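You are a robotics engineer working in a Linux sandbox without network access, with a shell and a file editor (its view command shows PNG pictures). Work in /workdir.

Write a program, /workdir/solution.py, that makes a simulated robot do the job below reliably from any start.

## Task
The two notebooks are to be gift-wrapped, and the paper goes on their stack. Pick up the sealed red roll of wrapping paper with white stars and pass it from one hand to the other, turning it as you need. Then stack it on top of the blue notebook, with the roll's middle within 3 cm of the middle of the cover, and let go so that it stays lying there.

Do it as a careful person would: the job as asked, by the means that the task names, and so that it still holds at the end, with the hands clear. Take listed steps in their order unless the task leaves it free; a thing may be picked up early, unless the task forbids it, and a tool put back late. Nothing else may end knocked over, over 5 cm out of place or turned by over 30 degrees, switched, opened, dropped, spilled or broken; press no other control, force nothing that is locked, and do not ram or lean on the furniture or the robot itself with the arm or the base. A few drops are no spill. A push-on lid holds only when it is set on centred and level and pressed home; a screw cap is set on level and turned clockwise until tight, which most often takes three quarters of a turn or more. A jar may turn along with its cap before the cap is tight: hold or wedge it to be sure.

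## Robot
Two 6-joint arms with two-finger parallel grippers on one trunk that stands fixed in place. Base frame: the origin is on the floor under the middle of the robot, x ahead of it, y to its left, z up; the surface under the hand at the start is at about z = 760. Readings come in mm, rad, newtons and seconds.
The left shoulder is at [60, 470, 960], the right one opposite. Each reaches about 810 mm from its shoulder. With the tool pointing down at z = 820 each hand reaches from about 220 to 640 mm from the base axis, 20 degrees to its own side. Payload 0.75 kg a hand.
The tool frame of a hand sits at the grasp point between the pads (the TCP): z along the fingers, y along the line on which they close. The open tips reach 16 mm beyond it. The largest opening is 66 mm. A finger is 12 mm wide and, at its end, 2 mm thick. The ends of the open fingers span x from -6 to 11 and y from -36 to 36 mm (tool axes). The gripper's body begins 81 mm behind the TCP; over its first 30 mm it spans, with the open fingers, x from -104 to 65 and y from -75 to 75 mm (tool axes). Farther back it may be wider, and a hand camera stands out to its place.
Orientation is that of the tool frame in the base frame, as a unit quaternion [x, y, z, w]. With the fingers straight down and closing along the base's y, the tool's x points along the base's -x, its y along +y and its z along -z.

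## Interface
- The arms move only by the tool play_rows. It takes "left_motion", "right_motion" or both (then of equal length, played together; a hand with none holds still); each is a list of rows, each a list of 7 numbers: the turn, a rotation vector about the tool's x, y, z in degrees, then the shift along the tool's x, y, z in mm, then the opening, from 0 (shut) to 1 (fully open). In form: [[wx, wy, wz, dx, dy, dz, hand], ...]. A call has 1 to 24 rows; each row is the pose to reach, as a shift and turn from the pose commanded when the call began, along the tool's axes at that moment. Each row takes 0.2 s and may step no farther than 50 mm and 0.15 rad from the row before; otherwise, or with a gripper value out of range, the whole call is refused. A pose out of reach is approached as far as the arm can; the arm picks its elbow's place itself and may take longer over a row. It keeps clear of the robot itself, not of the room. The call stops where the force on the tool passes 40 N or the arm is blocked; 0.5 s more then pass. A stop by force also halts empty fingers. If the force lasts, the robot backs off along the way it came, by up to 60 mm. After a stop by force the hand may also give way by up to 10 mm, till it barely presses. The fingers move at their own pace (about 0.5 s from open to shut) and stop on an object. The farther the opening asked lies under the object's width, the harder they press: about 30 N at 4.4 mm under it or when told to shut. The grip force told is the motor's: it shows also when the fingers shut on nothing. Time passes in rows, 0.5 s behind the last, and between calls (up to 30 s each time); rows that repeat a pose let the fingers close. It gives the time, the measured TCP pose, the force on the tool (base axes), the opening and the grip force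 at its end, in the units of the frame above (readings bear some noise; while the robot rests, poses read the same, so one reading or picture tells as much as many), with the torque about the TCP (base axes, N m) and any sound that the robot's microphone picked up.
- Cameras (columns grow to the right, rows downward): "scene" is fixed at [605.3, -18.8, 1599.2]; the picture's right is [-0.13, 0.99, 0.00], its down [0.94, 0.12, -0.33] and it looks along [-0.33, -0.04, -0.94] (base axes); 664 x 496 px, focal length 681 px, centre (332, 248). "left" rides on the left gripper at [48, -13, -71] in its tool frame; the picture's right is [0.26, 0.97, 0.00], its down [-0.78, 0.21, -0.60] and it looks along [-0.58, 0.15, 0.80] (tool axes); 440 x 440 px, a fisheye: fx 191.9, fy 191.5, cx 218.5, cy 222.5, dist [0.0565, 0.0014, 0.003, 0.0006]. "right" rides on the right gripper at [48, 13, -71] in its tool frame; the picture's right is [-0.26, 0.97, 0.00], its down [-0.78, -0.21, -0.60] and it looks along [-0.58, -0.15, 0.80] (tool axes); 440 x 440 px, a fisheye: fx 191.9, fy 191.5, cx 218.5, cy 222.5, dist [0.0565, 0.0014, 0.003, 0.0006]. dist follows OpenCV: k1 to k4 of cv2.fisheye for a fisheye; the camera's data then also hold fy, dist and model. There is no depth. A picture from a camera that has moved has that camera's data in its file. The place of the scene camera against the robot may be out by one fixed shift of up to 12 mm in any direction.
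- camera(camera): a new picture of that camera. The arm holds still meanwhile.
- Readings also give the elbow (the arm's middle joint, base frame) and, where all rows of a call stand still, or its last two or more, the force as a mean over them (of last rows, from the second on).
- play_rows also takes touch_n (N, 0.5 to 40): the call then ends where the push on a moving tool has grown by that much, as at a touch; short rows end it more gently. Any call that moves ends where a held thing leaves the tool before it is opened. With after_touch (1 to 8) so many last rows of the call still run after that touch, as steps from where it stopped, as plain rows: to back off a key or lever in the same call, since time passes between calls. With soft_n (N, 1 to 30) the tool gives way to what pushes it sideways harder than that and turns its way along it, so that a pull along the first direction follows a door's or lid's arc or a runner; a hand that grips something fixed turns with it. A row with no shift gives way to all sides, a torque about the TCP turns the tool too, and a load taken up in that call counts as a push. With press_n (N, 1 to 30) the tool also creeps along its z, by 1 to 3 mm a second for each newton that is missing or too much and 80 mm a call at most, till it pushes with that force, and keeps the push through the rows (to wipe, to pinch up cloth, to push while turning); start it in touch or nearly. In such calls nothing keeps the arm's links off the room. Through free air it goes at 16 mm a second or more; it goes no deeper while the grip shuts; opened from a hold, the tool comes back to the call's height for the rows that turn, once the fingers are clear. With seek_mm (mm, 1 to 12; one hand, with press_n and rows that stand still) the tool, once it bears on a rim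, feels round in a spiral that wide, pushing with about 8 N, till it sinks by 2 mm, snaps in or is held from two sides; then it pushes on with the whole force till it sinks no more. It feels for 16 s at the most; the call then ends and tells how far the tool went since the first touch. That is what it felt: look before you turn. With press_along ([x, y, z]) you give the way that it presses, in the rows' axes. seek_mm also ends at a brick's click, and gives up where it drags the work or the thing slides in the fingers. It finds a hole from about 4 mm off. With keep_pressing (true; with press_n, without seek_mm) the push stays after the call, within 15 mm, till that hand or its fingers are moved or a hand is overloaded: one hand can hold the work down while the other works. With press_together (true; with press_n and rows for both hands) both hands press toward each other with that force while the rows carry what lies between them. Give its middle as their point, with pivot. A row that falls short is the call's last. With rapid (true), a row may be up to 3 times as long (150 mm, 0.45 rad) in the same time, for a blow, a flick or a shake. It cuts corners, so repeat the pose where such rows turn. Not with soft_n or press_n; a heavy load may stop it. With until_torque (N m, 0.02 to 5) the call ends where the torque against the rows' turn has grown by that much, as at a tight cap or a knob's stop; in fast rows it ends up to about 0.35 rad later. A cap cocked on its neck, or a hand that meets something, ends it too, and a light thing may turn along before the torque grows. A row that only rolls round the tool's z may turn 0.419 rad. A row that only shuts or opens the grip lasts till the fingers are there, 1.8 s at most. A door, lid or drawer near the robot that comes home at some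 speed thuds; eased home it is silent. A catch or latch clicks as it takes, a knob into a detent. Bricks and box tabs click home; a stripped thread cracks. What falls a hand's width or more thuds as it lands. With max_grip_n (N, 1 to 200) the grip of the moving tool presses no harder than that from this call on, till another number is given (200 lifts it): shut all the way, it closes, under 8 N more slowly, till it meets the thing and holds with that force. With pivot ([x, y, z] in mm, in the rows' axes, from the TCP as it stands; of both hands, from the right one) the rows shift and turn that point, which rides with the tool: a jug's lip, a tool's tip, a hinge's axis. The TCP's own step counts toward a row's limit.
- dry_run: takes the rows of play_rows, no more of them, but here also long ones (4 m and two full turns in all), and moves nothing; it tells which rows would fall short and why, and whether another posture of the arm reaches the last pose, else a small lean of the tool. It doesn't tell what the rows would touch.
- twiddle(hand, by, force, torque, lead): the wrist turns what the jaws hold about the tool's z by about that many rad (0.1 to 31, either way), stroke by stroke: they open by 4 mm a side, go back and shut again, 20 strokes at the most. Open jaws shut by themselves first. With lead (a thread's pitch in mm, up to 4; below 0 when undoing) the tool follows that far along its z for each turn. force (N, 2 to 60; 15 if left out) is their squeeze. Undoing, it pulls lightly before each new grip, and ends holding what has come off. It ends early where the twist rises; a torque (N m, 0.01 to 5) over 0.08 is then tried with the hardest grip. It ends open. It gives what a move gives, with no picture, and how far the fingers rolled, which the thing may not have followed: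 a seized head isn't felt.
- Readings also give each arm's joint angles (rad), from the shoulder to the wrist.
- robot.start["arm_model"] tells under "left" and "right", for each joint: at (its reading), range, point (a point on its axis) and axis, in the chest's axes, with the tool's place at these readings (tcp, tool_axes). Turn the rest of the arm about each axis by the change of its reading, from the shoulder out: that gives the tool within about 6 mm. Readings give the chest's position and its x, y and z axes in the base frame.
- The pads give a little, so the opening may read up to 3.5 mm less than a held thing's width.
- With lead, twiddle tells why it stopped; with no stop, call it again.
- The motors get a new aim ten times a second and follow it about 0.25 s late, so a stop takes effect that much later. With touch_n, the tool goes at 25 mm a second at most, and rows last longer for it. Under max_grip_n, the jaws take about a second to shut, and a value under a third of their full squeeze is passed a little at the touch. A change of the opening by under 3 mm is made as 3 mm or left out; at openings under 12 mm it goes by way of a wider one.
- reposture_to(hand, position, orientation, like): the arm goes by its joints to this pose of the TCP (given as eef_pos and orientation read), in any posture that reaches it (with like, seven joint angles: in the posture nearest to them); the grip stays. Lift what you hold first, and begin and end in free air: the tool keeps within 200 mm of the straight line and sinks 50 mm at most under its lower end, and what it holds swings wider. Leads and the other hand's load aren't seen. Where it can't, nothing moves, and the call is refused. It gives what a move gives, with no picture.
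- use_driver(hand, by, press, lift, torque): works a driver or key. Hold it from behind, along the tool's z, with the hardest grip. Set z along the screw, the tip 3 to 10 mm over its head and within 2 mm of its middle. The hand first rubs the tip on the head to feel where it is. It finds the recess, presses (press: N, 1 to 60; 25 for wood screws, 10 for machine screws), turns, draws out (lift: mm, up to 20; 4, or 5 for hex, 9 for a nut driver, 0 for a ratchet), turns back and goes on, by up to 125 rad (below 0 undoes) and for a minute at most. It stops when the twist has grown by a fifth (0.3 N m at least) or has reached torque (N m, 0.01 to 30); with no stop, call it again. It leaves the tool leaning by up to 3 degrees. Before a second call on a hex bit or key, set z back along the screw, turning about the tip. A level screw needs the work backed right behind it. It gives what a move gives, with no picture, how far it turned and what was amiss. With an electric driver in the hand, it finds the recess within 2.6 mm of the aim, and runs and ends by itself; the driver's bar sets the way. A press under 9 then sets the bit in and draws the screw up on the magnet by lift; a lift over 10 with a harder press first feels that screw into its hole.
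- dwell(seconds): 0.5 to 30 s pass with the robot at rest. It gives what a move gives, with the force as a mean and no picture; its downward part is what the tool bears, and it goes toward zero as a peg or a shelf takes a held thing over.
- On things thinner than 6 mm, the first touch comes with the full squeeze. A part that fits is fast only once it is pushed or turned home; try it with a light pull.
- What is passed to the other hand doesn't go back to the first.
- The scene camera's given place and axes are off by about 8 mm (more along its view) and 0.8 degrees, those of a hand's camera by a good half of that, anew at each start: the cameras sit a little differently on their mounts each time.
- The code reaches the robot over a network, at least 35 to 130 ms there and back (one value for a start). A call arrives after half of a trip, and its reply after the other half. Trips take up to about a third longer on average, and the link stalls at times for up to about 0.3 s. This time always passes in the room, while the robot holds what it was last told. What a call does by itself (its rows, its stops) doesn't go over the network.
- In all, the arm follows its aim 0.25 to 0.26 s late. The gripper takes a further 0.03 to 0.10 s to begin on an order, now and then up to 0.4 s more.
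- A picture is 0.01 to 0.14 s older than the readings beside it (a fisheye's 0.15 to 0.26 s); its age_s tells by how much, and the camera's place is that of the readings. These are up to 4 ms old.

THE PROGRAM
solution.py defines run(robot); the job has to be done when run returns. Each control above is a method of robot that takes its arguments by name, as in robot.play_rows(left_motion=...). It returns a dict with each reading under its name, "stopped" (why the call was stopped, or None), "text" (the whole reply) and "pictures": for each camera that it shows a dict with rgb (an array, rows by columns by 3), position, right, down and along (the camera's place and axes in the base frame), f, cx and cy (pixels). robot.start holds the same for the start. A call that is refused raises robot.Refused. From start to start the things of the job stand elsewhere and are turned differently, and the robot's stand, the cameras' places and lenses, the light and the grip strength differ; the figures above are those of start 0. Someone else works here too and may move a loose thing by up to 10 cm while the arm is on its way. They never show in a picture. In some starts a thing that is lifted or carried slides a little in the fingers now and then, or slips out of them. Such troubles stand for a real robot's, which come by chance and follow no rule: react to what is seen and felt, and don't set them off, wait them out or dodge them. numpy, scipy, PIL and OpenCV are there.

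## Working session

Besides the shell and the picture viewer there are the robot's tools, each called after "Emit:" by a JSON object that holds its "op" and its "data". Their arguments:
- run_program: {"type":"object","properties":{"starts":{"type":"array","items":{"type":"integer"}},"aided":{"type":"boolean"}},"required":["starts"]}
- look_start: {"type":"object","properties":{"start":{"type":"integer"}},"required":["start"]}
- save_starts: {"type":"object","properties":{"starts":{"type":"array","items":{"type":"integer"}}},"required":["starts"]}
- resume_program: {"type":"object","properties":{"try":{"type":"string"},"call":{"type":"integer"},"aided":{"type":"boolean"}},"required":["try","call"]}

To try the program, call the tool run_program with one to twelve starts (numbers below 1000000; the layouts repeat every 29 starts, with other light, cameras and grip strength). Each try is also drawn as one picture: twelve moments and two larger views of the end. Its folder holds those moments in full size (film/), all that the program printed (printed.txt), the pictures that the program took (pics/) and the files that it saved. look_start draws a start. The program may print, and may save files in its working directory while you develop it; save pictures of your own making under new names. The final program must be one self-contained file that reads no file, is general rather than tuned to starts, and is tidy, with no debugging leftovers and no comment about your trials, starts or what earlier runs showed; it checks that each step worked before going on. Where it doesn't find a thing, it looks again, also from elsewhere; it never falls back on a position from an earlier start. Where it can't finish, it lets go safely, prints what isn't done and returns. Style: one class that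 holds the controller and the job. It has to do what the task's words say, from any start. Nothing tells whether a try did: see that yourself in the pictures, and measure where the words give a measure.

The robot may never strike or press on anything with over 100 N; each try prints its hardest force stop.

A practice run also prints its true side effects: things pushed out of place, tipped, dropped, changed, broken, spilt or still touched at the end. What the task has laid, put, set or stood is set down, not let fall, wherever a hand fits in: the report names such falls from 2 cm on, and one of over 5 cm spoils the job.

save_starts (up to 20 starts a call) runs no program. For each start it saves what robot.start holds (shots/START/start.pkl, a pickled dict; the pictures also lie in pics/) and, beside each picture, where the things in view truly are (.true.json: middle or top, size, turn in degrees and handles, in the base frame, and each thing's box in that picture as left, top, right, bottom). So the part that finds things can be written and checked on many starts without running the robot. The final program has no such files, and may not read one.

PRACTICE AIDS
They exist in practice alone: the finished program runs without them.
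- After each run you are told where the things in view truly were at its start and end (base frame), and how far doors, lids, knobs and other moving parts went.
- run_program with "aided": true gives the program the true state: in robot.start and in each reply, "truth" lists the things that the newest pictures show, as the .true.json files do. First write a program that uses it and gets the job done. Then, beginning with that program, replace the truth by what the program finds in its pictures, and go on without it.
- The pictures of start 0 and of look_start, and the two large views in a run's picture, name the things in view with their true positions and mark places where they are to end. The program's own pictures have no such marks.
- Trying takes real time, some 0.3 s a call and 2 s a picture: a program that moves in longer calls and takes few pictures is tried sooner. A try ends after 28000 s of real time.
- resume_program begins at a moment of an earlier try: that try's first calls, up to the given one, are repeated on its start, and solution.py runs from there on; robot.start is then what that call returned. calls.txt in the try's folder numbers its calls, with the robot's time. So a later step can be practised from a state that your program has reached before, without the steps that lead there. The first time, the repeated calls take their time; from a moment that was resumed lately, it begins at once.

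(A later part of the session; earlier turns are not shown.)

Emit:
{"op": "run_program", "data": {"starts": [67,9,96,125,154,98], "aided": true}}

```text
start 67: the program ran to its end; ended at 100 s after 101 calls; force stops 0; side effects: none; picture: runs/014_start67/film.png
truly, at the start (base frame, mm): sealed wrapping paper roll middle [220.0, 21.0, 782.0], turned -90.0 degrees; notebook middle [410.0, 30.0, 779.0], turned 0.0 degrees; notebook middle [410.0, 30.0, 766.0], turned 0.0 degrees; bonbon charm middle [514.0, -160.0, 763.0], turned -117.0 degrees; punch ram middle [710.0, 320.0, 793.0], slid to -0.0 (shut 0.0, open 10.0); punch lever middle [724.0, 320.0, 809.0], turned to -0.0 degrees (shut 0.0, open 12.0); paper strip middle [720.0, 250.0, 760.0], its own corners [[648.0, 286.0, 760.0], [643.0, 227.0, 760.0], [792.0, 213.0, 760.0], [797.0, 273.0, 760.0]], 100% lying open; circle punch middle [731.0, 320.0, 782.0], turned -90.0 degrees; striped card middle [625.0, -346.0, 760.0], its own corners [[475.0, -236.0, 760.0], [473.0, -450.0, 760.0], [770.0, -454.0, 760.0], [772.0, -239.0, 760.0]], 100% lying open
truly, at the end (base frame, mm): sealed wrapping paper roll middle [410.0, 30.0, 808.0], turned -85.0 degrees; notebook middle [410.0, 30.0, 779.0], turned 0.0 degrees; bonbon charm middle [514.0, -160.0, 763.0], turned -117.0 degrees; striped card middle [625.0, -346.0, 760.0], its own corners [[475.0, -236.0, 760.0], [473.0, -450.0, 760.0], [770.0, -454.0, 760.0], [772.0, -239.0, 760.0]], 100% lying open; ruler middle [664.0, -355.0, 761.0], turned -91.0 degrees; notebook middle [410.0, 30.0, 766.0], turned 0.0 degrees; graphite pencil middle [707.0, -313.0, 764.0], turned 106.0 degrees
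truly, parts that move: punch ram slides from 0 (shut) to 10 (open) mm: -0 at the start, -0 to -0 on the way, -0 at the end; punch lever turns from 0 (shut) to 12 (open) degrees: -0 at the start, -0 to -0 on the way, -0 at the end
Looking again: the roll had to be drawn to where it can be gripped well.
Done: the roll lies on the notebook, 1 mm from the cover's middle.

start 9: the program ran to its end; ended at 82 s after 94 calls; force stops 0; side effects: none; picture: runs/014_start9/film.png
truly, at the start (base frame, mm): sealed wrapping paper roll middle [220.0, 21.0, 782.0], turned -90.0 degrees; notebook middle [410.0, 30.0, 779.0], turned 0.0 degrees; bonbon charm middle [514.0, -160.0, 763.0], turned -117.0 degrees; notebook middle [410.0, 30.0, 766.0], turned 0.0 degrees; striped card middle [625.0, -346.0, 760.0], its own corners [[475.0, -236.0, 760.0], [473.0, -450.0, 760.0], [770.0, -454.0, 760.0], [772.0, -239.0, 760.0]], 100% lying open; punch ram middle [710.0, 320.0, 793.0], slid to -0.0 (shut 0.0, open 10.0); ruler middle [664.0, -355.0, 761.0], turned -91.0 degrees; paper strip middle [720.0, 250.0, 760.0], its own corners [[648.0, 286.0, 760.0], [643.0, 227.0, 760.0], [792.0, 213.0, 760.0], [797.0, 273.0, 760.0]], 100% lying open; punch lever middle [724.0, 320.0, 809.0], turned to -0.0 degrees (shut 0.0, open 12.0); graphite pencil middle [707.0, -313.0, 764.0], turned 106.0 degrees; navy pencil middle [778.0, -94.0, 763.0], turned -151.0 degrees; coloured pencil middle [789.0, -97.0, 763.0], turned -151.0 degrees; circle punch middle [731.0, 320.0, 782.0], turned -90.0 degrees; coloured pencil middle [796.0, -102.0, 763.0], turned -151.0 degrees; coloured pencil middle [804.0, -106.0, 763.0], turned -151.0 degrees
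truly, at the end (base frame, mm): sealed wrapping paper roll middle [410.0, 37.0, 808.0], turned -87.0 degrees; notebook middle [410.0, 30.0, 779.0], turned 0.0 degrees; bonbon charm middle [514.0, -160.0, 763.0], turned -117.0 degrees; striped card middle [625.0, -346.0, 760.0], its own corners [[475.0, -236.0, 760.0], [473.0, -450.0, 760.0], [770.0, -454.0, 760.0], [772.0, -239.0, 760.0]], 100% lying open; ruler middle [664.0, -355.0, 761.0], turned -91.0 degrees; notebook middle [410.0, 30.0, 766.0], turned 0.0 degrees; graphite pencil middle [707.0, -313.0, 764.0], turned 106.0 degrees
truly, parts that move: punch ram slides from 0 (shut) to 10 (open) mm: -0 at the start, -0 to -0 on the way, -0 at the end; punch lever turns from 0 (shut) to 12 (open) degrees: -0 at the start, -0 to -0 on the way, -0 at the end
Done: the roll lies on the notebook, 7 mm from the cover's middle.

start 96: the program ran to its end; ended at 101 s after 97 calls; force stops 0; side effects: none; picture: runs/014_start96/film.png
truly, at the start (base frame, mm): sealed wrapping paper roll middle [220.0, 21.0, 782.0], turned -90.0 degrees; notebook middle [410.0, 30.0, 779.0], turned 0.0 degrees; notebook middle [410.0, 30.0, 766.0], turned 0.0 degrees; bonbon charm middle [514.0, -160.0, 763.0], turned -117.0 degrees; punch ram middle [710.0, 320.0, 793.0], slid to -0.0 (shut 0.0, open 10.0); punch lever middle [724.0, 320.0, 809.0], turned to -0.0 degrees (shut 0.0, open 12.0); paper strip middle [720.0, 250.0, 760.0], its own corners [[648.0, 286.0, 760.0], [643.0, 227.0, 760.0], [792.0, 213.0, 760.0], [797.0, 273.0, 760.0]], 100% lying open; striped card middle [625.0, -346.0, 760.0], its own corners [[475.0, -236.0, 760.0], [473.0, -450.0, 760.0], [770.0, -454.0, 760.0],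 [772.0, -239.0, 760.0]], 100% lying open; circle punch middle [731.0, 320.0, 782.0], turned -90.0 degrees
truly, at the end (base frame, mm): sealed wrapping paper roll middle [412.0, 25.0, 808.0], turned -86.0 degrees; notebook middle [410.0, 30.0, 779.0], turned 0.0 degrees; bonbon charm middle [514.0, -160.0, 763.0], turned -117.0 degrees; striped card middle [625.0, -346.0, 760.0], its own corners [[475.0, -236.0, 760.0], [473.0, -450.0, 760.0], [770.0, -454.0, 760.0], [772.0, -239.0, 760.0]], 100% lying open; ruler middle [664.0, -355.0, 761.0], turned -91.0 degrees; notebook middle [410.0, 30.0, 766.0], turned 0.0 degrees; graphite pencil middle [707.0, -313.0, 764.0], turned 106.0 degrees
truly, parts that move: punch ram slides from 0 (shut) to 10 (open) mm: -0 at the start, -0 to -0 on the way, -0 at the end; punch lever turns from 0 (shut) to 12 (open) degrees: -0 at the start, -0 to -0 on the way, -0 at the end
Looking again: the roll had to be drawn to where it can be gripped well.
Done: the roll lies on the notebook, 6 mm from the cover's middle.

start 125: the program ran to its end; ended at 76 s after 86 calls; force stops 0; side effects: none; picture: runs/014_start125/film.png
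truly, at the start (base frame, mm): sealed wrapping paper roll middle [220.0, 21.0, 782.0], turned -90.0 degrees; notebook middle [410.0, 30.0, 779.0], turned 0.0 degrees; notebook middle [410.0, 30.0, 766.0], turned 0.0 degrees; bonbon charm middle [514.0, -160.0, 763.0], turned -117.0 degrees; striped card middle [625.0, -346.0, 760.0], its own corners [[475.0, -236.0, 760.0], [473.0, -450.0, 760.0], [770.0, -454.0, 760.0], [772.0, -239.0, 760.0]], 100% lying open
truly, at the end (base frame, mm): sealed wrapping paper roll middle [417.0, 30.0, 808.0], turned -87.0 degrees; notebook middle [410.0, 30.0, 779.0], turned 0.0 degrees; bonbon charm middle [514.0, -160.0, 763.0], turned -117.0 degrees; striped card middle [625.0, -346.0, 760.0], its own corners [[475.0, -236.0, 760.0], [473.0, -450.0, 760.0], [770.0, -454.0, 760.0], [772.0, -239.0, 760.0]], 100% lying open; creasing pen middle [560.0, -624.0, 765.0], turned 6.0 degrees; ruler middle [664.0, -355.0, 761.0], turned -91.0 degrees; notebook middle [410.0, 30.0, 766.0], turned 0.0 degrees; graphite pencil middle [707.0, -313.0, 764.0], turned 106.0 degrees
truly, parts that move: punch ram slides from 0 (shut) to 10 (open) mm: -0 at the start, -0 to -0 on the way, -0 at the end; punch lever turns from 0 (shut) to 12 (open) degrees: -0 at the start, -0 to -0 on the way, -0 at the end
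Done: the roll lies on the notebook, 7 mm from the cover's middle.

start 154: the program ran to its end; ended at 81 s after 76 calls; force stops 0; side effects: none; picture: runs/014_start154/film.png
truly, at the start (base frame, mm): sealed wrapping paper roll middle [220.0, 21.0, 782.0], turned -90.0 degrees; notebook middle [410.0, 30.0, 779.0], turned 0.0 degrees; bonbon charm middle [514.0, -160.0, 763.0], turned -117.0 degrees; notebook middle [410.0, 30.0, 766.0], turned 0.0 degrees; striped card middle [625.0, -346.0, 760.0], its own corners [[475.0, -236.0, 760.0], [473.0, -450.0, 760.0], [770.0, -454.0, 760.0], [772.0, -239.0, 760.0]], 100% lying open; ruler middle [664.0, -355.0, 761.0], turned -91.0 degrees; graphite pencil middle [707.0, -313.0, 764.0], turned 106.0 degrees; navy pencil middle [778.0, -94.0, 763.0], turned -151.0 degrees; coloured pencil middle [789.0, -97.0, 763.0], turned -151.0 degrees; coloured pencil middle [796.0, -102.0, 763.0], turned -151.0 degrees; coloured pencil middle [804.0, -106.0, 763.0], turned -151.0 degrees; punch lever middle [724.0, 320.0, 809.0], turned to -0.0 degrees (shut 0.0, open 12.0); magenta pencil middle [810.0, -111.0, 763.0], turned -151.0 degrees
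truly, at the end (base frame, mm): sealed wrapping paper roll middle [406.0, 34.0, 808.0], turned -86.0 degrees; notebook middle [410.0, 30.0, 779.0], turned 0.0 degrees; bonbon charm middle [514.0, -160.0, 763.0], turned -117.0 degrees; striped card middle [625.0, -346.0, 760.0], its own corners [[475.0, -236.0, 760.0], [473.0, -450.0, 760.0], [770.0, -454.0, 760.0], [772.0, -239.0, 760.0]], 100% lying open; ruler middle [664.0, -355.0, 761.0], turned -91.0 degrees; notebook middle [410.0, 30.0, 766.0], turned 0.0 degrees; punch ram middle [710.0, 320.0, 793.0], slid to -0.0 (shut 0.0, open 10.0); paper burnisher middle [551.0, -685.0, 763.0], turned -4.0 degrees; punch lever middle [724.0, 320.0, 809.0], turned to -0.0 degrees (shut 0.0, open 12.0); graphite pencil middle [707.0, -313.0, 764.0], turned 106.0 degrees
truly, parts that move: punch lever turns from 0 (shut) to 12 (open) degrees: -0 at the start, -0 to -0 on the way, -0 at the end; punch ram slides from 0 (shut) to 10 (open) mm: -0 at the start, -0 to -0 on the way, -0 at the end
Done: the roll lies on the notebook, 5 mm from the cover's middle.

start 98: the program ran to its end; ended at 66 s after 65 calls; force stops 0; side effects: none; picture: runs/014_start98/film.png
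truly, at the start (base frame, mm): sealed wrapping paper roll middle [225.0, -37.0, 782.0], turned -90.0 degrees; notebook middle [382.0, -70.0, 779.0], turned 0.0 degrees; bonbon charm middle [486.0, -260.0, 763.0], turned -117.0 degrees; notebook middle [382.0, -70.0, 766.0], turned 0.0 degrees; punch ram middle [710.0, 220.0, 793.0], slid to -0.0 (shut 0.0, open 10.0); punch lever middle [724.0, 220.0, 809.0], turned to -0.0 degrees (shut 0.0, open 12.0); paper strip middle [720.0, 150.0, 760.0], its own corners [[648.0, 186.0, 760.0], [643.0, 127.0, 760.0], [792.0, 114.0, 760.0], [797.0, 173.0, 760.0]], 100% lying open; striped card middle [625.0, -445.0, 760.0], its own corners [[475.0, -336.0, 760.0], [473.0, -550.0, 760.0], [770.0, -554.0, 760.0], [772.0, -339.0, 760.0]], 100% lying open; circle punch middle [731.0, 220.0, 782.0], turned -90.0 degrees; ruler middle [664.0, -455.0, 761.0], turned -91.0 degrees; graphite pencil middle [707.0, -413.0, 764.0], turned 106.0 degrees; navy pencil middle [778.0, -194.0, 763.0], turned -151.0 degrees
truly, at the end (base frame, mm): sealed wrapping paper roll middle [384.0, -72.0, 808.0], turned -89.0 degrees; notebook middle [382.0, -70.0, 779.0], turned 0.0 degrees; bonbon charm middle [486.0, -260.0, 763.0], turned -117.0 degrees; notebook middle [382.0, -70.0, 766.0], turned 0.0 degrees; striped card middle [625.0, -445.0, 760.0], its own corners [[475.0, -336.0, 760.0], [473.0, -550.0, 760.0], [770.0, -554.0, 760.0], [772.0, -339.0, 760.0]], 100% lying open; ruler middle [664.0, -455.0, 761.0], turned -91.0 degrees; graphite pencil middle [707.0, -413.0, 764.0], turned 106.0 degrees
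truly, parts that move: punch ram slides from 0 (shut) to 10 (open) mm: -0 at the start, -0 to -0 on the way, -0 at the end; punch lever turns from 0 (shut) to 12 (open) degrees: -0 at the start, -0 to -0 on the way, -0 at the end
Done: the roll lies on the notebook, 3 mm from the cover's middle.
```

```bash
cd /workdir && cat dev/mk.sh && cat dev/head.py && cat dev/job.py
```

```text
cd /workdir; cat dev/head.py dev/vision.py dev/job.py $( [ "$1" = final ] || echo dev/tail.py ) > solution.py; python3 -c "import ast;ast.parse(open('solution.py').read())"
"""Pick up the roll of wrapping paper, pass it to the other hand, lay it on the notebooks.

Lengths are in mm, in the base frame, unless a name or a comment says otherwise.
"""
from types import SimpleNamespace

import cv2
import numpy as np
from scipy import ndimage
from scipy.optimize import least_squares
from scipy.spatial.transform import Rotation

TABLE_Z = 760.0
ROLL_RADIUS = 22.0
ROLL_LENGTH = 420.0
COVER_Z = TABLE_Z + 26.0
COVER_HALF = np.array([77.5, 105.0])
PAPER_RED = 0.52            # the least redness of the paper where it is not glossy
GRAZING = np.radians(20.0)  # a flatter view of the roll does not tell where it ends
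LEFT = np.array([0.0, 1.0, 0.0])
UP = np.array([0.0, 0.0, 1.0])


# ---------------------------------------------------------------- poses

SIDE = {"left": 1.0, "right": -1.0}
OTHER = {"left": "right", "right": "left"}
LEAN = 25.0                  # degrees that a hand leans to its own side, so that both fit side by side
GRIP_OFFSET = 38.0           # from the roll's middle to each hand's grip
HOVER, NEAR, CLOSE = 110.0, 55.0, 26.0  # how far short of its grip a hand stops to look
WIDEST, NARROW = 66.0, 58.0  # openings: in free air, and between the trunk and the notebooks
TIP_DEPTH = 17.0             # how far the leaning fingers reach below the TCP
WRIST_LENGTH = 200.0         # from the TCP back to the wrist
EASY_REACH, FULL_REACH = 575.0, 598.0  # from the shoulder to the wrist
CLEAR_OF_TRUNK = 260.0       # the least x at which the hands open fully
ON_TABLE = TABLE_Z + ROLL_RADIUS
ON_COVER = COVER_Z + ROLL_RADIUS
CARRY_Z = ON_COVER + 32.0
ATTEMPTS = 10
JOINTS = [0, 1, 3, 4, 5, 6]
DEAD_BAND = np.array([2.0, 17.0, 6.5, 0.5, 3.5, 1.0]) / 1000  # rad that a joint trails its command


def turn(axis, degrees):
    return Rotation.from_rotvec(np.radians(degrees) * axis).as_matrix()


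def level(axis):
    return unit(axis * [1.0, 1.0, 0.0])


def grip_pose(hand, middle, axis, offset=GRIP_OFFSET, tip=0.0, back=0.0):
    """The tool's pose for a grip from above, `back` mm short of it, camera toward the middle.

    `tip` turns the hand about the roll, away from the robot's trunk.
    """
    outward = SIDE[hand] * axis
    up = turn(axis, tip) @ unit(UP - axis[2] * axis)
    z = -np.cos(np.radians(LEAN)) * up - np.sin(np.radians(LEAN)) * outward
    x = unit((outward @ z) * z - outward)
    lowest = TIP_DEPTH * np.cos(np.radians(tip)) + (NARROW / 2 + 2) * abs(np.sin(np.radians(tip)))
    raised = max(3.0, (lowest + 1.5 - ROLL_RADIUS) / np.cos(np.radians(tip)))
    return middle + offset * outward + raised * up - back * z, np.column_stack([x, np.cross(z, x), z])


def degrees_between(a, b):
    return np.degrees(Rotation.from_matrix(a.T @ b).magnitude())


def jacobian(model, angles):
    """The tool's turn and shift for a turn of each of the arm's joints."""
    spin, shift, axes, points = np.eye(3), np.zeros(3), [], []
    for joint, angle in zip(JOINTS, angles):
        axis, point = unit(np.array(model["axis"][joint])), np.array(model["point"][joint])
        axes.append(spin @ axis)
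        points.append(spin @ point + shift)
        own = Rotation.from_rotvec(axis * (angle - model["at"][joint])).as_matrix()
        spin, shift = spin @ own, shift + spin @ (point - own @ point)
    return np.hstack([axes, np.cross(axes, spin @ model["tcp"] + shift - np.array(points))]).T


class Setback(Exception):
    """A step did not work out; the job starts again from a fresh look."""


class RollStacker:
    """Moves the arms and does the job."""

    def __init__(self, robot):
        self.robot = robot
        self.state = dict(robot.start)
        self.opening = {"left": 1.0, "right": 1.0}
        chest = np.array(self.state["chest position"], float)
        self.shoulder = {h: chest + self.state["arm_model"][h]["point"][1] for h in SIDE}
        self.trail = {h: np.zeros(len(JOINTS)) for h in SIDE}
        self.radius = ROLL_RADIUS
        self.giver = None
        self.gripped = self.passed = self.laid = False
        self.finger_room = 12.0
        self.regrips_left = 2
        self.cover = None
        self.held = {}
        self.held_slope = 0.0
        self.scene_shift = np.zeros(3)

    # ------------------------------------------------------------ controller

    def pose(self, hand):
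        return (np.array(self.state[hand + "_eef_pos"], float),
                Rotation.from_quat(self.state[hand + "_orientation"]).as_matrix())

    def picture(self, camera):
        return self.robot.camera(camera=camera)["pictures"][camera]

    def row(self, hand, goal):
        position, axes = self.pose(hand)
        spin = Rotation.from_matrix(axes.T @ goal[1]).as_rotvec(degrees=True)
        return np.append(spin, axes.T @ (goal[0] - position))

    def play(self, rows):
        motions = {h + "_motion": [[*map(float, row), self.opening[h]] for row in rows[h]] for h in rows}
        self.state.update(self.robot.play_rows(**motions))
        return self.state["stopped"]

    def straight_rows(self, hand, goal, shares):
        """Rows along the line to the goal; joints that turn round are led across their dead band."""
        axes = self.pose(hand)[1]
        whole = self.row(hand, goal)
        twist = np.append(axes @ np.radians(whole[:3]), axes @ whole[3:])
        angles = np.array(self.state[hand + "_joint angles"])[JOINTS]
        before = trail = wanted = self.trail[hand]
        rows = []
        for share, part in zip(shares, np.diff(shares, prepend=0.0)):
            rates = jacobian(self.state["arm_model"][hand], angles)
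            travel = np.linalg.lstsq(rates, part * twist, rcond=1e-5)[0]
            angles = angles + travel
            wanted = np.clip(wanted + DEAD_BAND * travel / 0.001, -DEAD_BAND, DEAD_BAND)
            trail = trail + np.clip(wanted - trail, -DEAD_BAND, DEAD_BAND)
            lead = rates @ (trail - before)
            spin = Rotation.from_rotvec(axes.T @ lead[:3]) * Rotation.from_rotvec(share * whole[:3], degrees=True)
            rows.append(np.append(spin.as_rotvec(degrees=True), share * whole[3:] + axes.T @ lead[3:]))
        self.trail[hand] = trail
        return rows

    def step_to(self, goals, step):
        """One straight move, measured from where the hands are, which takes out their sag."""
        whole = np.array([self.row(h, goal) for h, goal in goals.items()])
        count = np.ceil(max(np.linalg.norm(whole[:, 3:], axis=1).max() / step,
                            np.linalg.norm(whole[:, :3], axis=1).max() / (step / 5), 2))
        shares = np.minimum(np.arange(1, count + 2) / count, 1.0)[:24]
        return self.play({h: self.straight_rows(h, goal, shares) for h, goal in goals.items()})

    def move(self, goals, step=25.0, within=4.0):
        """Goes through free air to the goals, correcting until the hands are `within` mm of them."""
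        for _ in range(4):
            stopped = self.step_to(goals, step)
            if stopped:
                raise Setback(f"a move was stopped: {stopped}")
            miss = max(np.linalg.norm(self.pose(h)[0] - goal[0]) for h, goal in goals.items())
            if miss < within:
                return
        if miss > within + 15:
            raise Setback("a hand did not get to where it was sent")

    def shortfall(self, hand, *goals):
        """Why the hand would not get through these poses; empty if it would."""
        rows = [[*map(float, self.row(hand, goal)), self.opening[hand]] for goal in goals]
        text = self.robot.dry_run(**{hand + "_motion": rows})["text"]
        return text if "fall short" in text else ""

    def stretch(self, hand, goal):
        return np.linalg.norm(goal[0] - WRIST_LENGTH * goal[1][:, 2] - self.shoulder[hand])

    def set_fingers(self, hand, opening):
        self.opening[hand] = opening
        self.play({hand: np.zeros((5, 6))})

    def holds(self, hand):
        return self.opening[hand] == 0 and ROLL_RADIUS < self.state[hand + "_width"] < 2.2 * ROLL_RADIUS

    def check_hold(self, hand):
        if not self.holds(hand):
            raise Setback(f"the roll is not in the {hand} hand")

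    def park(self, *hands):
        """Takes empty hands to the sides, out of the scene camera's view of the work."""
        spot = {h: np.array([310.0, SIDE[h] * 330.0, 960.0]) for h in hands}
        self.move({h: grip_pose(h, spot[h], LEFT) for h in hands}, step=30.0, within=30.0)

    def withdraw(self, hand, distance=HOVER):
        """Draws the open fingers up off the roll, then back along the tool."""
        position, axes = self.pose(hand)
        for back, step in ((0.0, 4.0), (30.0, 8.0), (distance, 25.0)):
            self.step_to({hand: (position + 12.0 * UP - back * axes[:, 2], axes)}, step)

    def lower_to_rest(self, hand):
        """Lowers the held roll in small steps until it sinks no more, then takes the push off.

        The hand ends a little higher, so that the fingertips drag nothing along as they open.
        """
        roll = self.held_roll(hand)
        position, axes = self.pose(hand)
        rest = position[2] - roll.middle[2] + (ON_COVER if self.over_cover(roll.middle) else ON_TABLE)
        if position[2] > rest + 18:
            self.step_to({hand: (np.append(position[:2], rest + 14), axes)}, 5.0)
        push = 0.0
        for _ in range(40):
            height = self.pose(hand)[0][2]
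            if not self.holds(hand) or push > (4.5 if height < rest + 12 else 8.0):
                break
            self.step_to({hand: (np.append(position[:2], height - 3), axes)}, 2.0)
            sunk = height - self.pose(hand)[0][2]
            push = push + 3 - sunk if sunk < 1.8 else 0.0
        lowest = self.pose(hand)[0]
        self.play({hand: [np.append(np.zeros(3), axes.T @ UP * push)] * 2})
        for _ in range(3):
            if self.pose(hand)[0][2] < lowest[2] + 2.0:
                self.step_to({hand: (lowest + 3.5 * UP, axes)}, 2.0)

    def let_go(self, hand):
        self.set_fingers(hand, 1.0 if self.pose(hand)[0][0] > CLEAR_OF_TRUNK - 20 else NARROW / WIDEST)
        self.held.pop(hand, None)
        self.withdraw(hand)

    # ------------------------------------------------------------ looking

    def over_cover(self, point, margin=0.0):
        along = abs((point - self.cover.middle) @ self.cover.axis)
        across = abs((point - self.cover.middle) @ np.cross(self.cover.axis, UP))
        return across < COVER_HALF[0] + margin and along < COVER_HALF[1] + margin

    def survey(self):
        """Finds the cover and the lying roll, from the scene camera or else from above by hand."""
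        self.park("left", "right")
        roll = cover = None
        for camera in ("scene", "scene", "left", "right"):
            if camera in SIDE:
                lookout = np.array([360.0, 0.0, 980.0])
                self.move({camera: grip_pose(camera, lookout, LEFT)}, within=15.0)
            pic = self.picture(camera)
            if camera in SIDE:
                self.park(camera)
            cover = cover or find_cover(pic)
            self.cover = cover or self.cover
            spread = (1.0, 0.005) if camera == "scene" else (8.0, 0.07)
            if roll is None:
                roll = find_roll(pic, ON_TABLE, *spread)
                raised = cover and find_roll(pic, ON_COVER, *spread)
                if raised and self.over_cover(raised.middle):
                    roll = raised
            if roll and cover:
                return roll
        raise Setback("the roll is not to be seen" if cover else "the notebook is not to be seen")

    def look_from_hand(self, hand, known, pic=None):
        """The roll as a hand's camera sees it; what it can't tell is taken from `known`."""
        roll = find_roll(pic or self.picture(hand), known.middle[2], 60.0, 0.5, self.radius)
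        if roll and not roll.ends:
            shift = np.clip((known.middle - roll.middle) @ roll.axis, -roll.slack - 15, roll.slack + 15)
            roll.middle = roll.middle + shift * roll.axis
        return roll

    def held_roll(self, hand):
        position, axes = self.pose(hand)
        return SimpleNamespace(middle=position + axes @ self.held[hand].middle, axis=axes @ self.held[hand].axis)

    def note_held(self, hand, roll):
        position, axes = self.pose(hand)
        self.held[hand] = SimpleNamespace(middle=axes.T @ (roll.middle - position), axis=axes.T @ roll.axis)

    def look_at_held(self, hand, pic=None):
        """Checks the hold and measures anew how the roll lies in the fingers."""
        self.check_hold(hand)
        roll = self.look_from_hand(hand, self.held_roll(hand), pic)
        if roll and np.linalg.norm(np.cross(self.pose(hand)[0] - roll.middle, roll.axis)) < ROLL_RADIUS:
            self.note_held(hand, roll)

    def well_seated(self, hand):
        held = self.held[hand]
        depth = held.middle[2] - (held.middle @ held.axis) * held.axis[2]
        return depth < 12.0 and abs(np.degrees(np.arcsin(abs(held.axis[2]))) - LEAN) < 11.0

    def measure_squeeze(self, hand):
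        """The tube gives in the grip: finds the radius at which it shows where it was gripped."""
        pic, known = self.picture(hand), self.held_roll(hand)
        seen = find_roll(pic, known.middle[2], 60.0, 0.5, self.radius)
        if seen:
            eye = np.asarray(pic["position"], float)
            was, now = (np.linalg.norm(np.cross(r.middle - eye, r.axis)) for r in (known, seen))
            self.radius = float(np.clip(self.radius * was / now, 0.75 * ROLL_RADIUS, ROLL_RADIUS))
            self.look_at_held(hand, pic)

    def measure_from_scene(self, hand, height):
        """Updates the cover's place and the scene camera's shift; returns the held roll's miss."""
        pic = self.picture("scene")
        self.cover = find_cover(pic) or self.cover
        held = self.held_roll(hand)
        seen = find_roll(pic, height, 1.0, 0.01, self.radius)
        if seen:
            change = (held.middle - seen.middle - self.scene_shift) * [1.0, 1.0, 0.0]
            if not seen.ends:
                change -= (change @ seen.axis) * seen.axis
            self.scene_shift += change
        return np.linalg.norm((self.cover.middle + self.scene_shift - held.middle)[:2])

    # ------------------------------------------------------------ planning

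    def place_heading(self, hand):
        """The roll's direction on the cover, along its spine where that is in reach, and the stretch."""
        headings = [turn(UP, SIDE[hand] * angle) @ self.cover.axis for angle in range(0, 61, 10)]
        middle = self.cover.middle + self.scene_shift + ROLL_RADIUS * UP
        stretches = [self.stretch(hand, grip_pose(hand, middle, h)) for h in headings]
        best = int(np.argmin(np.maximum(stretches, EASY_REACH)))
        return headings[best], stretches[best] + 3 * best

    def choose_giver(self, roll):
        """The hand that picks the roll up: it has to reach the roll, and the other one the cover."""
        def effort(hand):
            picking = self.stretch(hand, grip_pose(hand, roll.middle, roll.axis))
            return max(min(picking, FULL_REACH), self.place_heading(OTHER[hand])[1])

        if not self.gripped or effort(self.giver) > FULL_REACH + 20:
            self.giver = min(SIDE, key=effort)

    def cramped(self, roll, point):
        """Whether the roll lies so close beside the notebooks that no finger fits in at this point."""
        on_top = any(self.over_cover(roll.middle + along * roll.axis) for along in range(-200, 201, 20))
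        return not on_top and self.over_cover(point, ROLL_RADIUS + self.finger_room)

    def free_offset(self, hand, roll, wanted):
        """The place along the lying roll, nearest to the wanted one, where the hand can grip."""
        for offset in sorted(np.arange(-190.0, 191.0, 19.0), key=lambda o: abs(o - wanted - 1)):
            grip = grip_pose(hand, roll.middle, roll.axis, offset)
            if self.stretch(hand, grip) < FULL_REACH and not self.cramped(roll, grip[0]):
                return offset
        raise Setback(f"the {hand} hand can't reach the roll")

    def table_grip(self, hand, roll, offset):
        """The grip on a lying roll that keeps the hand most upright and clear of the trunk."""
        for tip in range(0, 31, 6):
            path = [grip_pose(hand, roll.middle - [4.0, 0, 0], roll.axis, offset, tip, back)
                    for back in (HOVER, NEAR, 0)]
            if not self.shortfall(hand, *path):
                break
        else:
            if roll.middle[0] > CLEAR_OF_TRUNK:
                raise Setback(f"the {hand} hand can't reach the roll")
        return dict(offset=offset, tip=tip)

    def passing_grip(self, taker, roll):
        """The grip on a roll in the other hand, at a safe distance from that hand."""
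        giver = OTHER[taker]
        giver_at = max(SIDE[taker] * (self.pose(giver)[0] - r.middle) @ r.axis
                       for r in (roll, self.held_roll(giver)))
        if self.regrips_left and (giver_at > 5.0 or not self.well_seated(giver)):
            self.regrips_left -= 1
            raise Setback(f"the roll has slid in the {giver} hand")
        return dict(offset=max(giver_at + 2 * GRIP_OFFSET, 0.0))

    def carry_pose(self, hand, middle, heading):
        """The hand's pose that has the held roll level at this place and heading, hand upright."""
        held = self.held[hand]
        axis = unit(level(heading) + self.held_slope * UP)
        sideways = unit(np.cross(-UP, held.axis))
        in_tool = np.column_stack([held.axis, sideways, np.cross(held.axis, sideways)])
        flat = unit(np.cross(UP, axis))
        axes = np.column_stack([axis, flat, np.cross(axis, flat)]) @ in_tool.T
        return middle - axes @ held.middle, axes

    # ------------------------------------------------------------ steps of the job

    def look_around(self, hand, roll):
        """Looks for the roll from farther off."""
        for aside in ([25.0, 0.0, 20.0], [50.0, SIDE[hand] * 30.0, 70.0]):
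            self.move({hand: grip_pose(hand, roll.middle + aside, roll.axis, back=HOVER)}, within=12.0)
            seen = self.look_from_hand(hand, roll)
            if seen:
                return seen
        raise Setback(f"the {hand} hand's camera does not find the roll")

    def approach(self, hand, roll, choose_grip):
        """Steers the open hand round the roll by its own camera; returns the roll and the grip."""
        back, last_depth = HOVER, -HOVER
        self.move({hand: grip_pose(hand, roll.middle, roll.axis, back=back)}, step=30.0, within=12.0)
        for looks in range(20):
            if OTHER[hand] in self.held:
                self.check_hold(OTHER[hand])
            seen = self.look_from_hand(hand, roll)
            if seen is None and back < HOVER:
                self.withdraw(hand, HOVER - back)
                back = HOVER
            roll = seen or self.look_around(hand, roll)
            if back >= NEAR:
                style = choose_grip(roll)
            goal = grip_pose(hand, roll.middle, roll.axis, **style)
            position, axes = self.pose(hand)
            along, across, depth = goal[1].T @ (position - goal[0])
            skew = degrees_between(axes, goal[1])
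            self.trace(hand, back, roll, along, across, depth, skew)
            ease = np.clip(looks / 8, 1.0, 1.8)
            if np.hypot(along, across) > 25 or skew > 10 or (back < NEAR and abs(across) > 13):
                if back < HOVER:
                    self.withdraw(hand, HOVER - back)
                back = HOVER
            elif back == HOVER:
                back = NEAR
            elif back == NEAR:
                back = CLOSE if abs(across) < 3.5 * ease and abs(along) < 10 and skew < 4 * ease else NEAR
            elif back == CLOSE:
                back = 0.0 if abs(across) < 5.0 * ease else CLOSE
            elif abs(across) < 3.5 * ease and abs(depth) < 2.5 * ease and abs(along) < 8 * ease:
                return roll, style
            elif depth < min(-8.0, 0.6 * last_depth):
                self.finger_room += 8.0
                raise Setback(f"something is in the way of the {hand} hand's fingers")
            last_depth = depth
            goal = grip_pose(hand, roll.middle, roll.axis, back=back, **style)
            if back >= NEAR:
                self.move({hand: goal}, step=20.0, within=4.0)
            else:
                self.step_to({hand: goal}, 6.0)
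        raise Setback(f"the {hand} hand did not get lined up with the roll")

    def take(self, hand, roll, choose_grip):
        roll, style = self.approach(hand, roll, choose_grip)
        self.set_fingers(hand, 0.0)
        self.check_hold(hand)
        self.gripped, self.laid = True, False
        self.note_held(hand, roll)
        self.measure_squeeze(hand)
        self.held_slope = self.held_roll(hand).axis[2]
        return style

    def shift(self, hand, by):
        position, axes = self.pose(hand)
        self.move({hand: (position + by, axes)}, step=10.0, within=6.0)

    def lift(self, hand):
        self.shift(hand, (CARRY_Z - self.held_roll(hand).middle[2]) * UP)
        self.look_at_held(hand)

    def carry(self, hand, place, heading):
        self.move({hand: self.carry_pose(hand, np.append(place[:2], CARRY_Z), heading)}, step=15.0, within=4.0)
        self.look_at_held(hand)

    def pick_up(self, hand, roll, wanted):
        """Lifts the lying roll; one that can't be gripped near its middle is first drawn free."""
        self.radius = ROLL_RADIUS
        self.opening[hand] = NARROW / WIDEST
        offset = self.free_offset(hand, roll, wanted)
        tip = self.take(hand, roll, lambda seen: self.table_grip(hand, seen, offset))["tip"]
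        forward = np.cross(level(roll.axis), UP)
        if tip > 20:
            draw = 25.0 * forward
        elif abs(offset - wanted) < 20:
            self.lift(hand)
            return
        elif self.cramped(roll, grip_pose(hand, roll.middle, roll.axis, wanted)[0]):
            draw = 25.0 * np.sign((roll.middle - self.cover.middle) @ forward) * forward
        else:
            draw = SIDE[hand] * (offset - wanted + 15.0) * level(roll.axis)
        self.shift(hand, draw + 2.0 * UP)
        self.let_go(hand)
        raise Setback("the roll had to be drawn to where it can be gripped well")

    def pass_over(self):
        giver, taker = self.giver, OTHER[self.giver]
        self.carry(giver, np.array([max(self.held_roll(giver).middle[0], CLEAR_OF_TRUNK), 0.0]), LEFT)
        self.opening[taker] = 1.0
        self.take(taker, self.held_roll(giver), lambda seen: self.passing_grip(taker, seen))
        self.passed = True
        self.let_go(giver)
        self.park(giver)
        self.look_at_held(taker)

    def lay_on_cover(self, hand):
        """Brings the roll over the cover's middle by the scene camera, sets it down and lets go."""
        self.lift(hand)
        for _ in range(5):
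            if self.measure_from_scene(hand, self.held_roll(hand).middle[2]) < 6.0:
                break
            self.carry(hand, self.cover.middle + self.scene_shift, self.place_heading(hand)[0])
        for retries in (2, 1, 0):
            self.lower_to_rest(hand)
            self.check_hold(hand)
            if self.measure_from_scene(hand, ON_COVER) < 12.0 or not retries:
                break
            self.lift(hand)
            self.carry(hand, self.cover.middle + self.scene_shift, self.place_heading(hand)[0])
        self.let_go(hand)
        self.laid = True

    def recover(self):
        """Opens the hands and takes them up; the one that holds the roll sets it down first."""
        self.passed = self.passed or all(map(self.holds, SIDE))
        for hand in sorted(SIDE, key=lambda h: (self.holds(h), h != self.giver)):
            if self.holds(hand) and not self.holds(OTHER[hand]):
                self.lower_to_rest(hand)
            if self.opening[hand] == 0 or self.pose(hand)[0][2] < CARRY_Z + 60:
                self.let_go(hand)

    def trace(self, *what):
        pass

    def run(self):
        for attempts_left in range(ATTEMPTS, -1, -1):
            try:
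                roll = self.survey()
                miss = np.linalg.norm((roll.middle - self.cover.middle)[:2])
                if self.laid and miss < (18.0 if attempts_left else 28.0):
                    print(f"Done: the roll lies on the notebook, {miss:.0f} mm from the cover's middle.")
                    return
                if not attempts_left:
                    break
                if self.passed:
                    self.pick_up(OTHER[self.giver], roll, GRIP_OFFSET / 2)
                else:
                    self.choose_giver(roll)
                    self.pick_up(self.giver, roll, GRIP_OFFSET)
                    self.pass_over()
                self.lay_on_cover(OTHER[self.giver])
            except (Setback, self.robot.Refused) as setback:
                print(f"Looking again: {setback}.")
                self.recover()
        passing = "" if self.passed else "has not been passed to the other hand and "
        print(f"Not done: the roll {passing}has not been laid on the middle of the notebook.")


def run(robot):
    RollStacker(robot).run()
```

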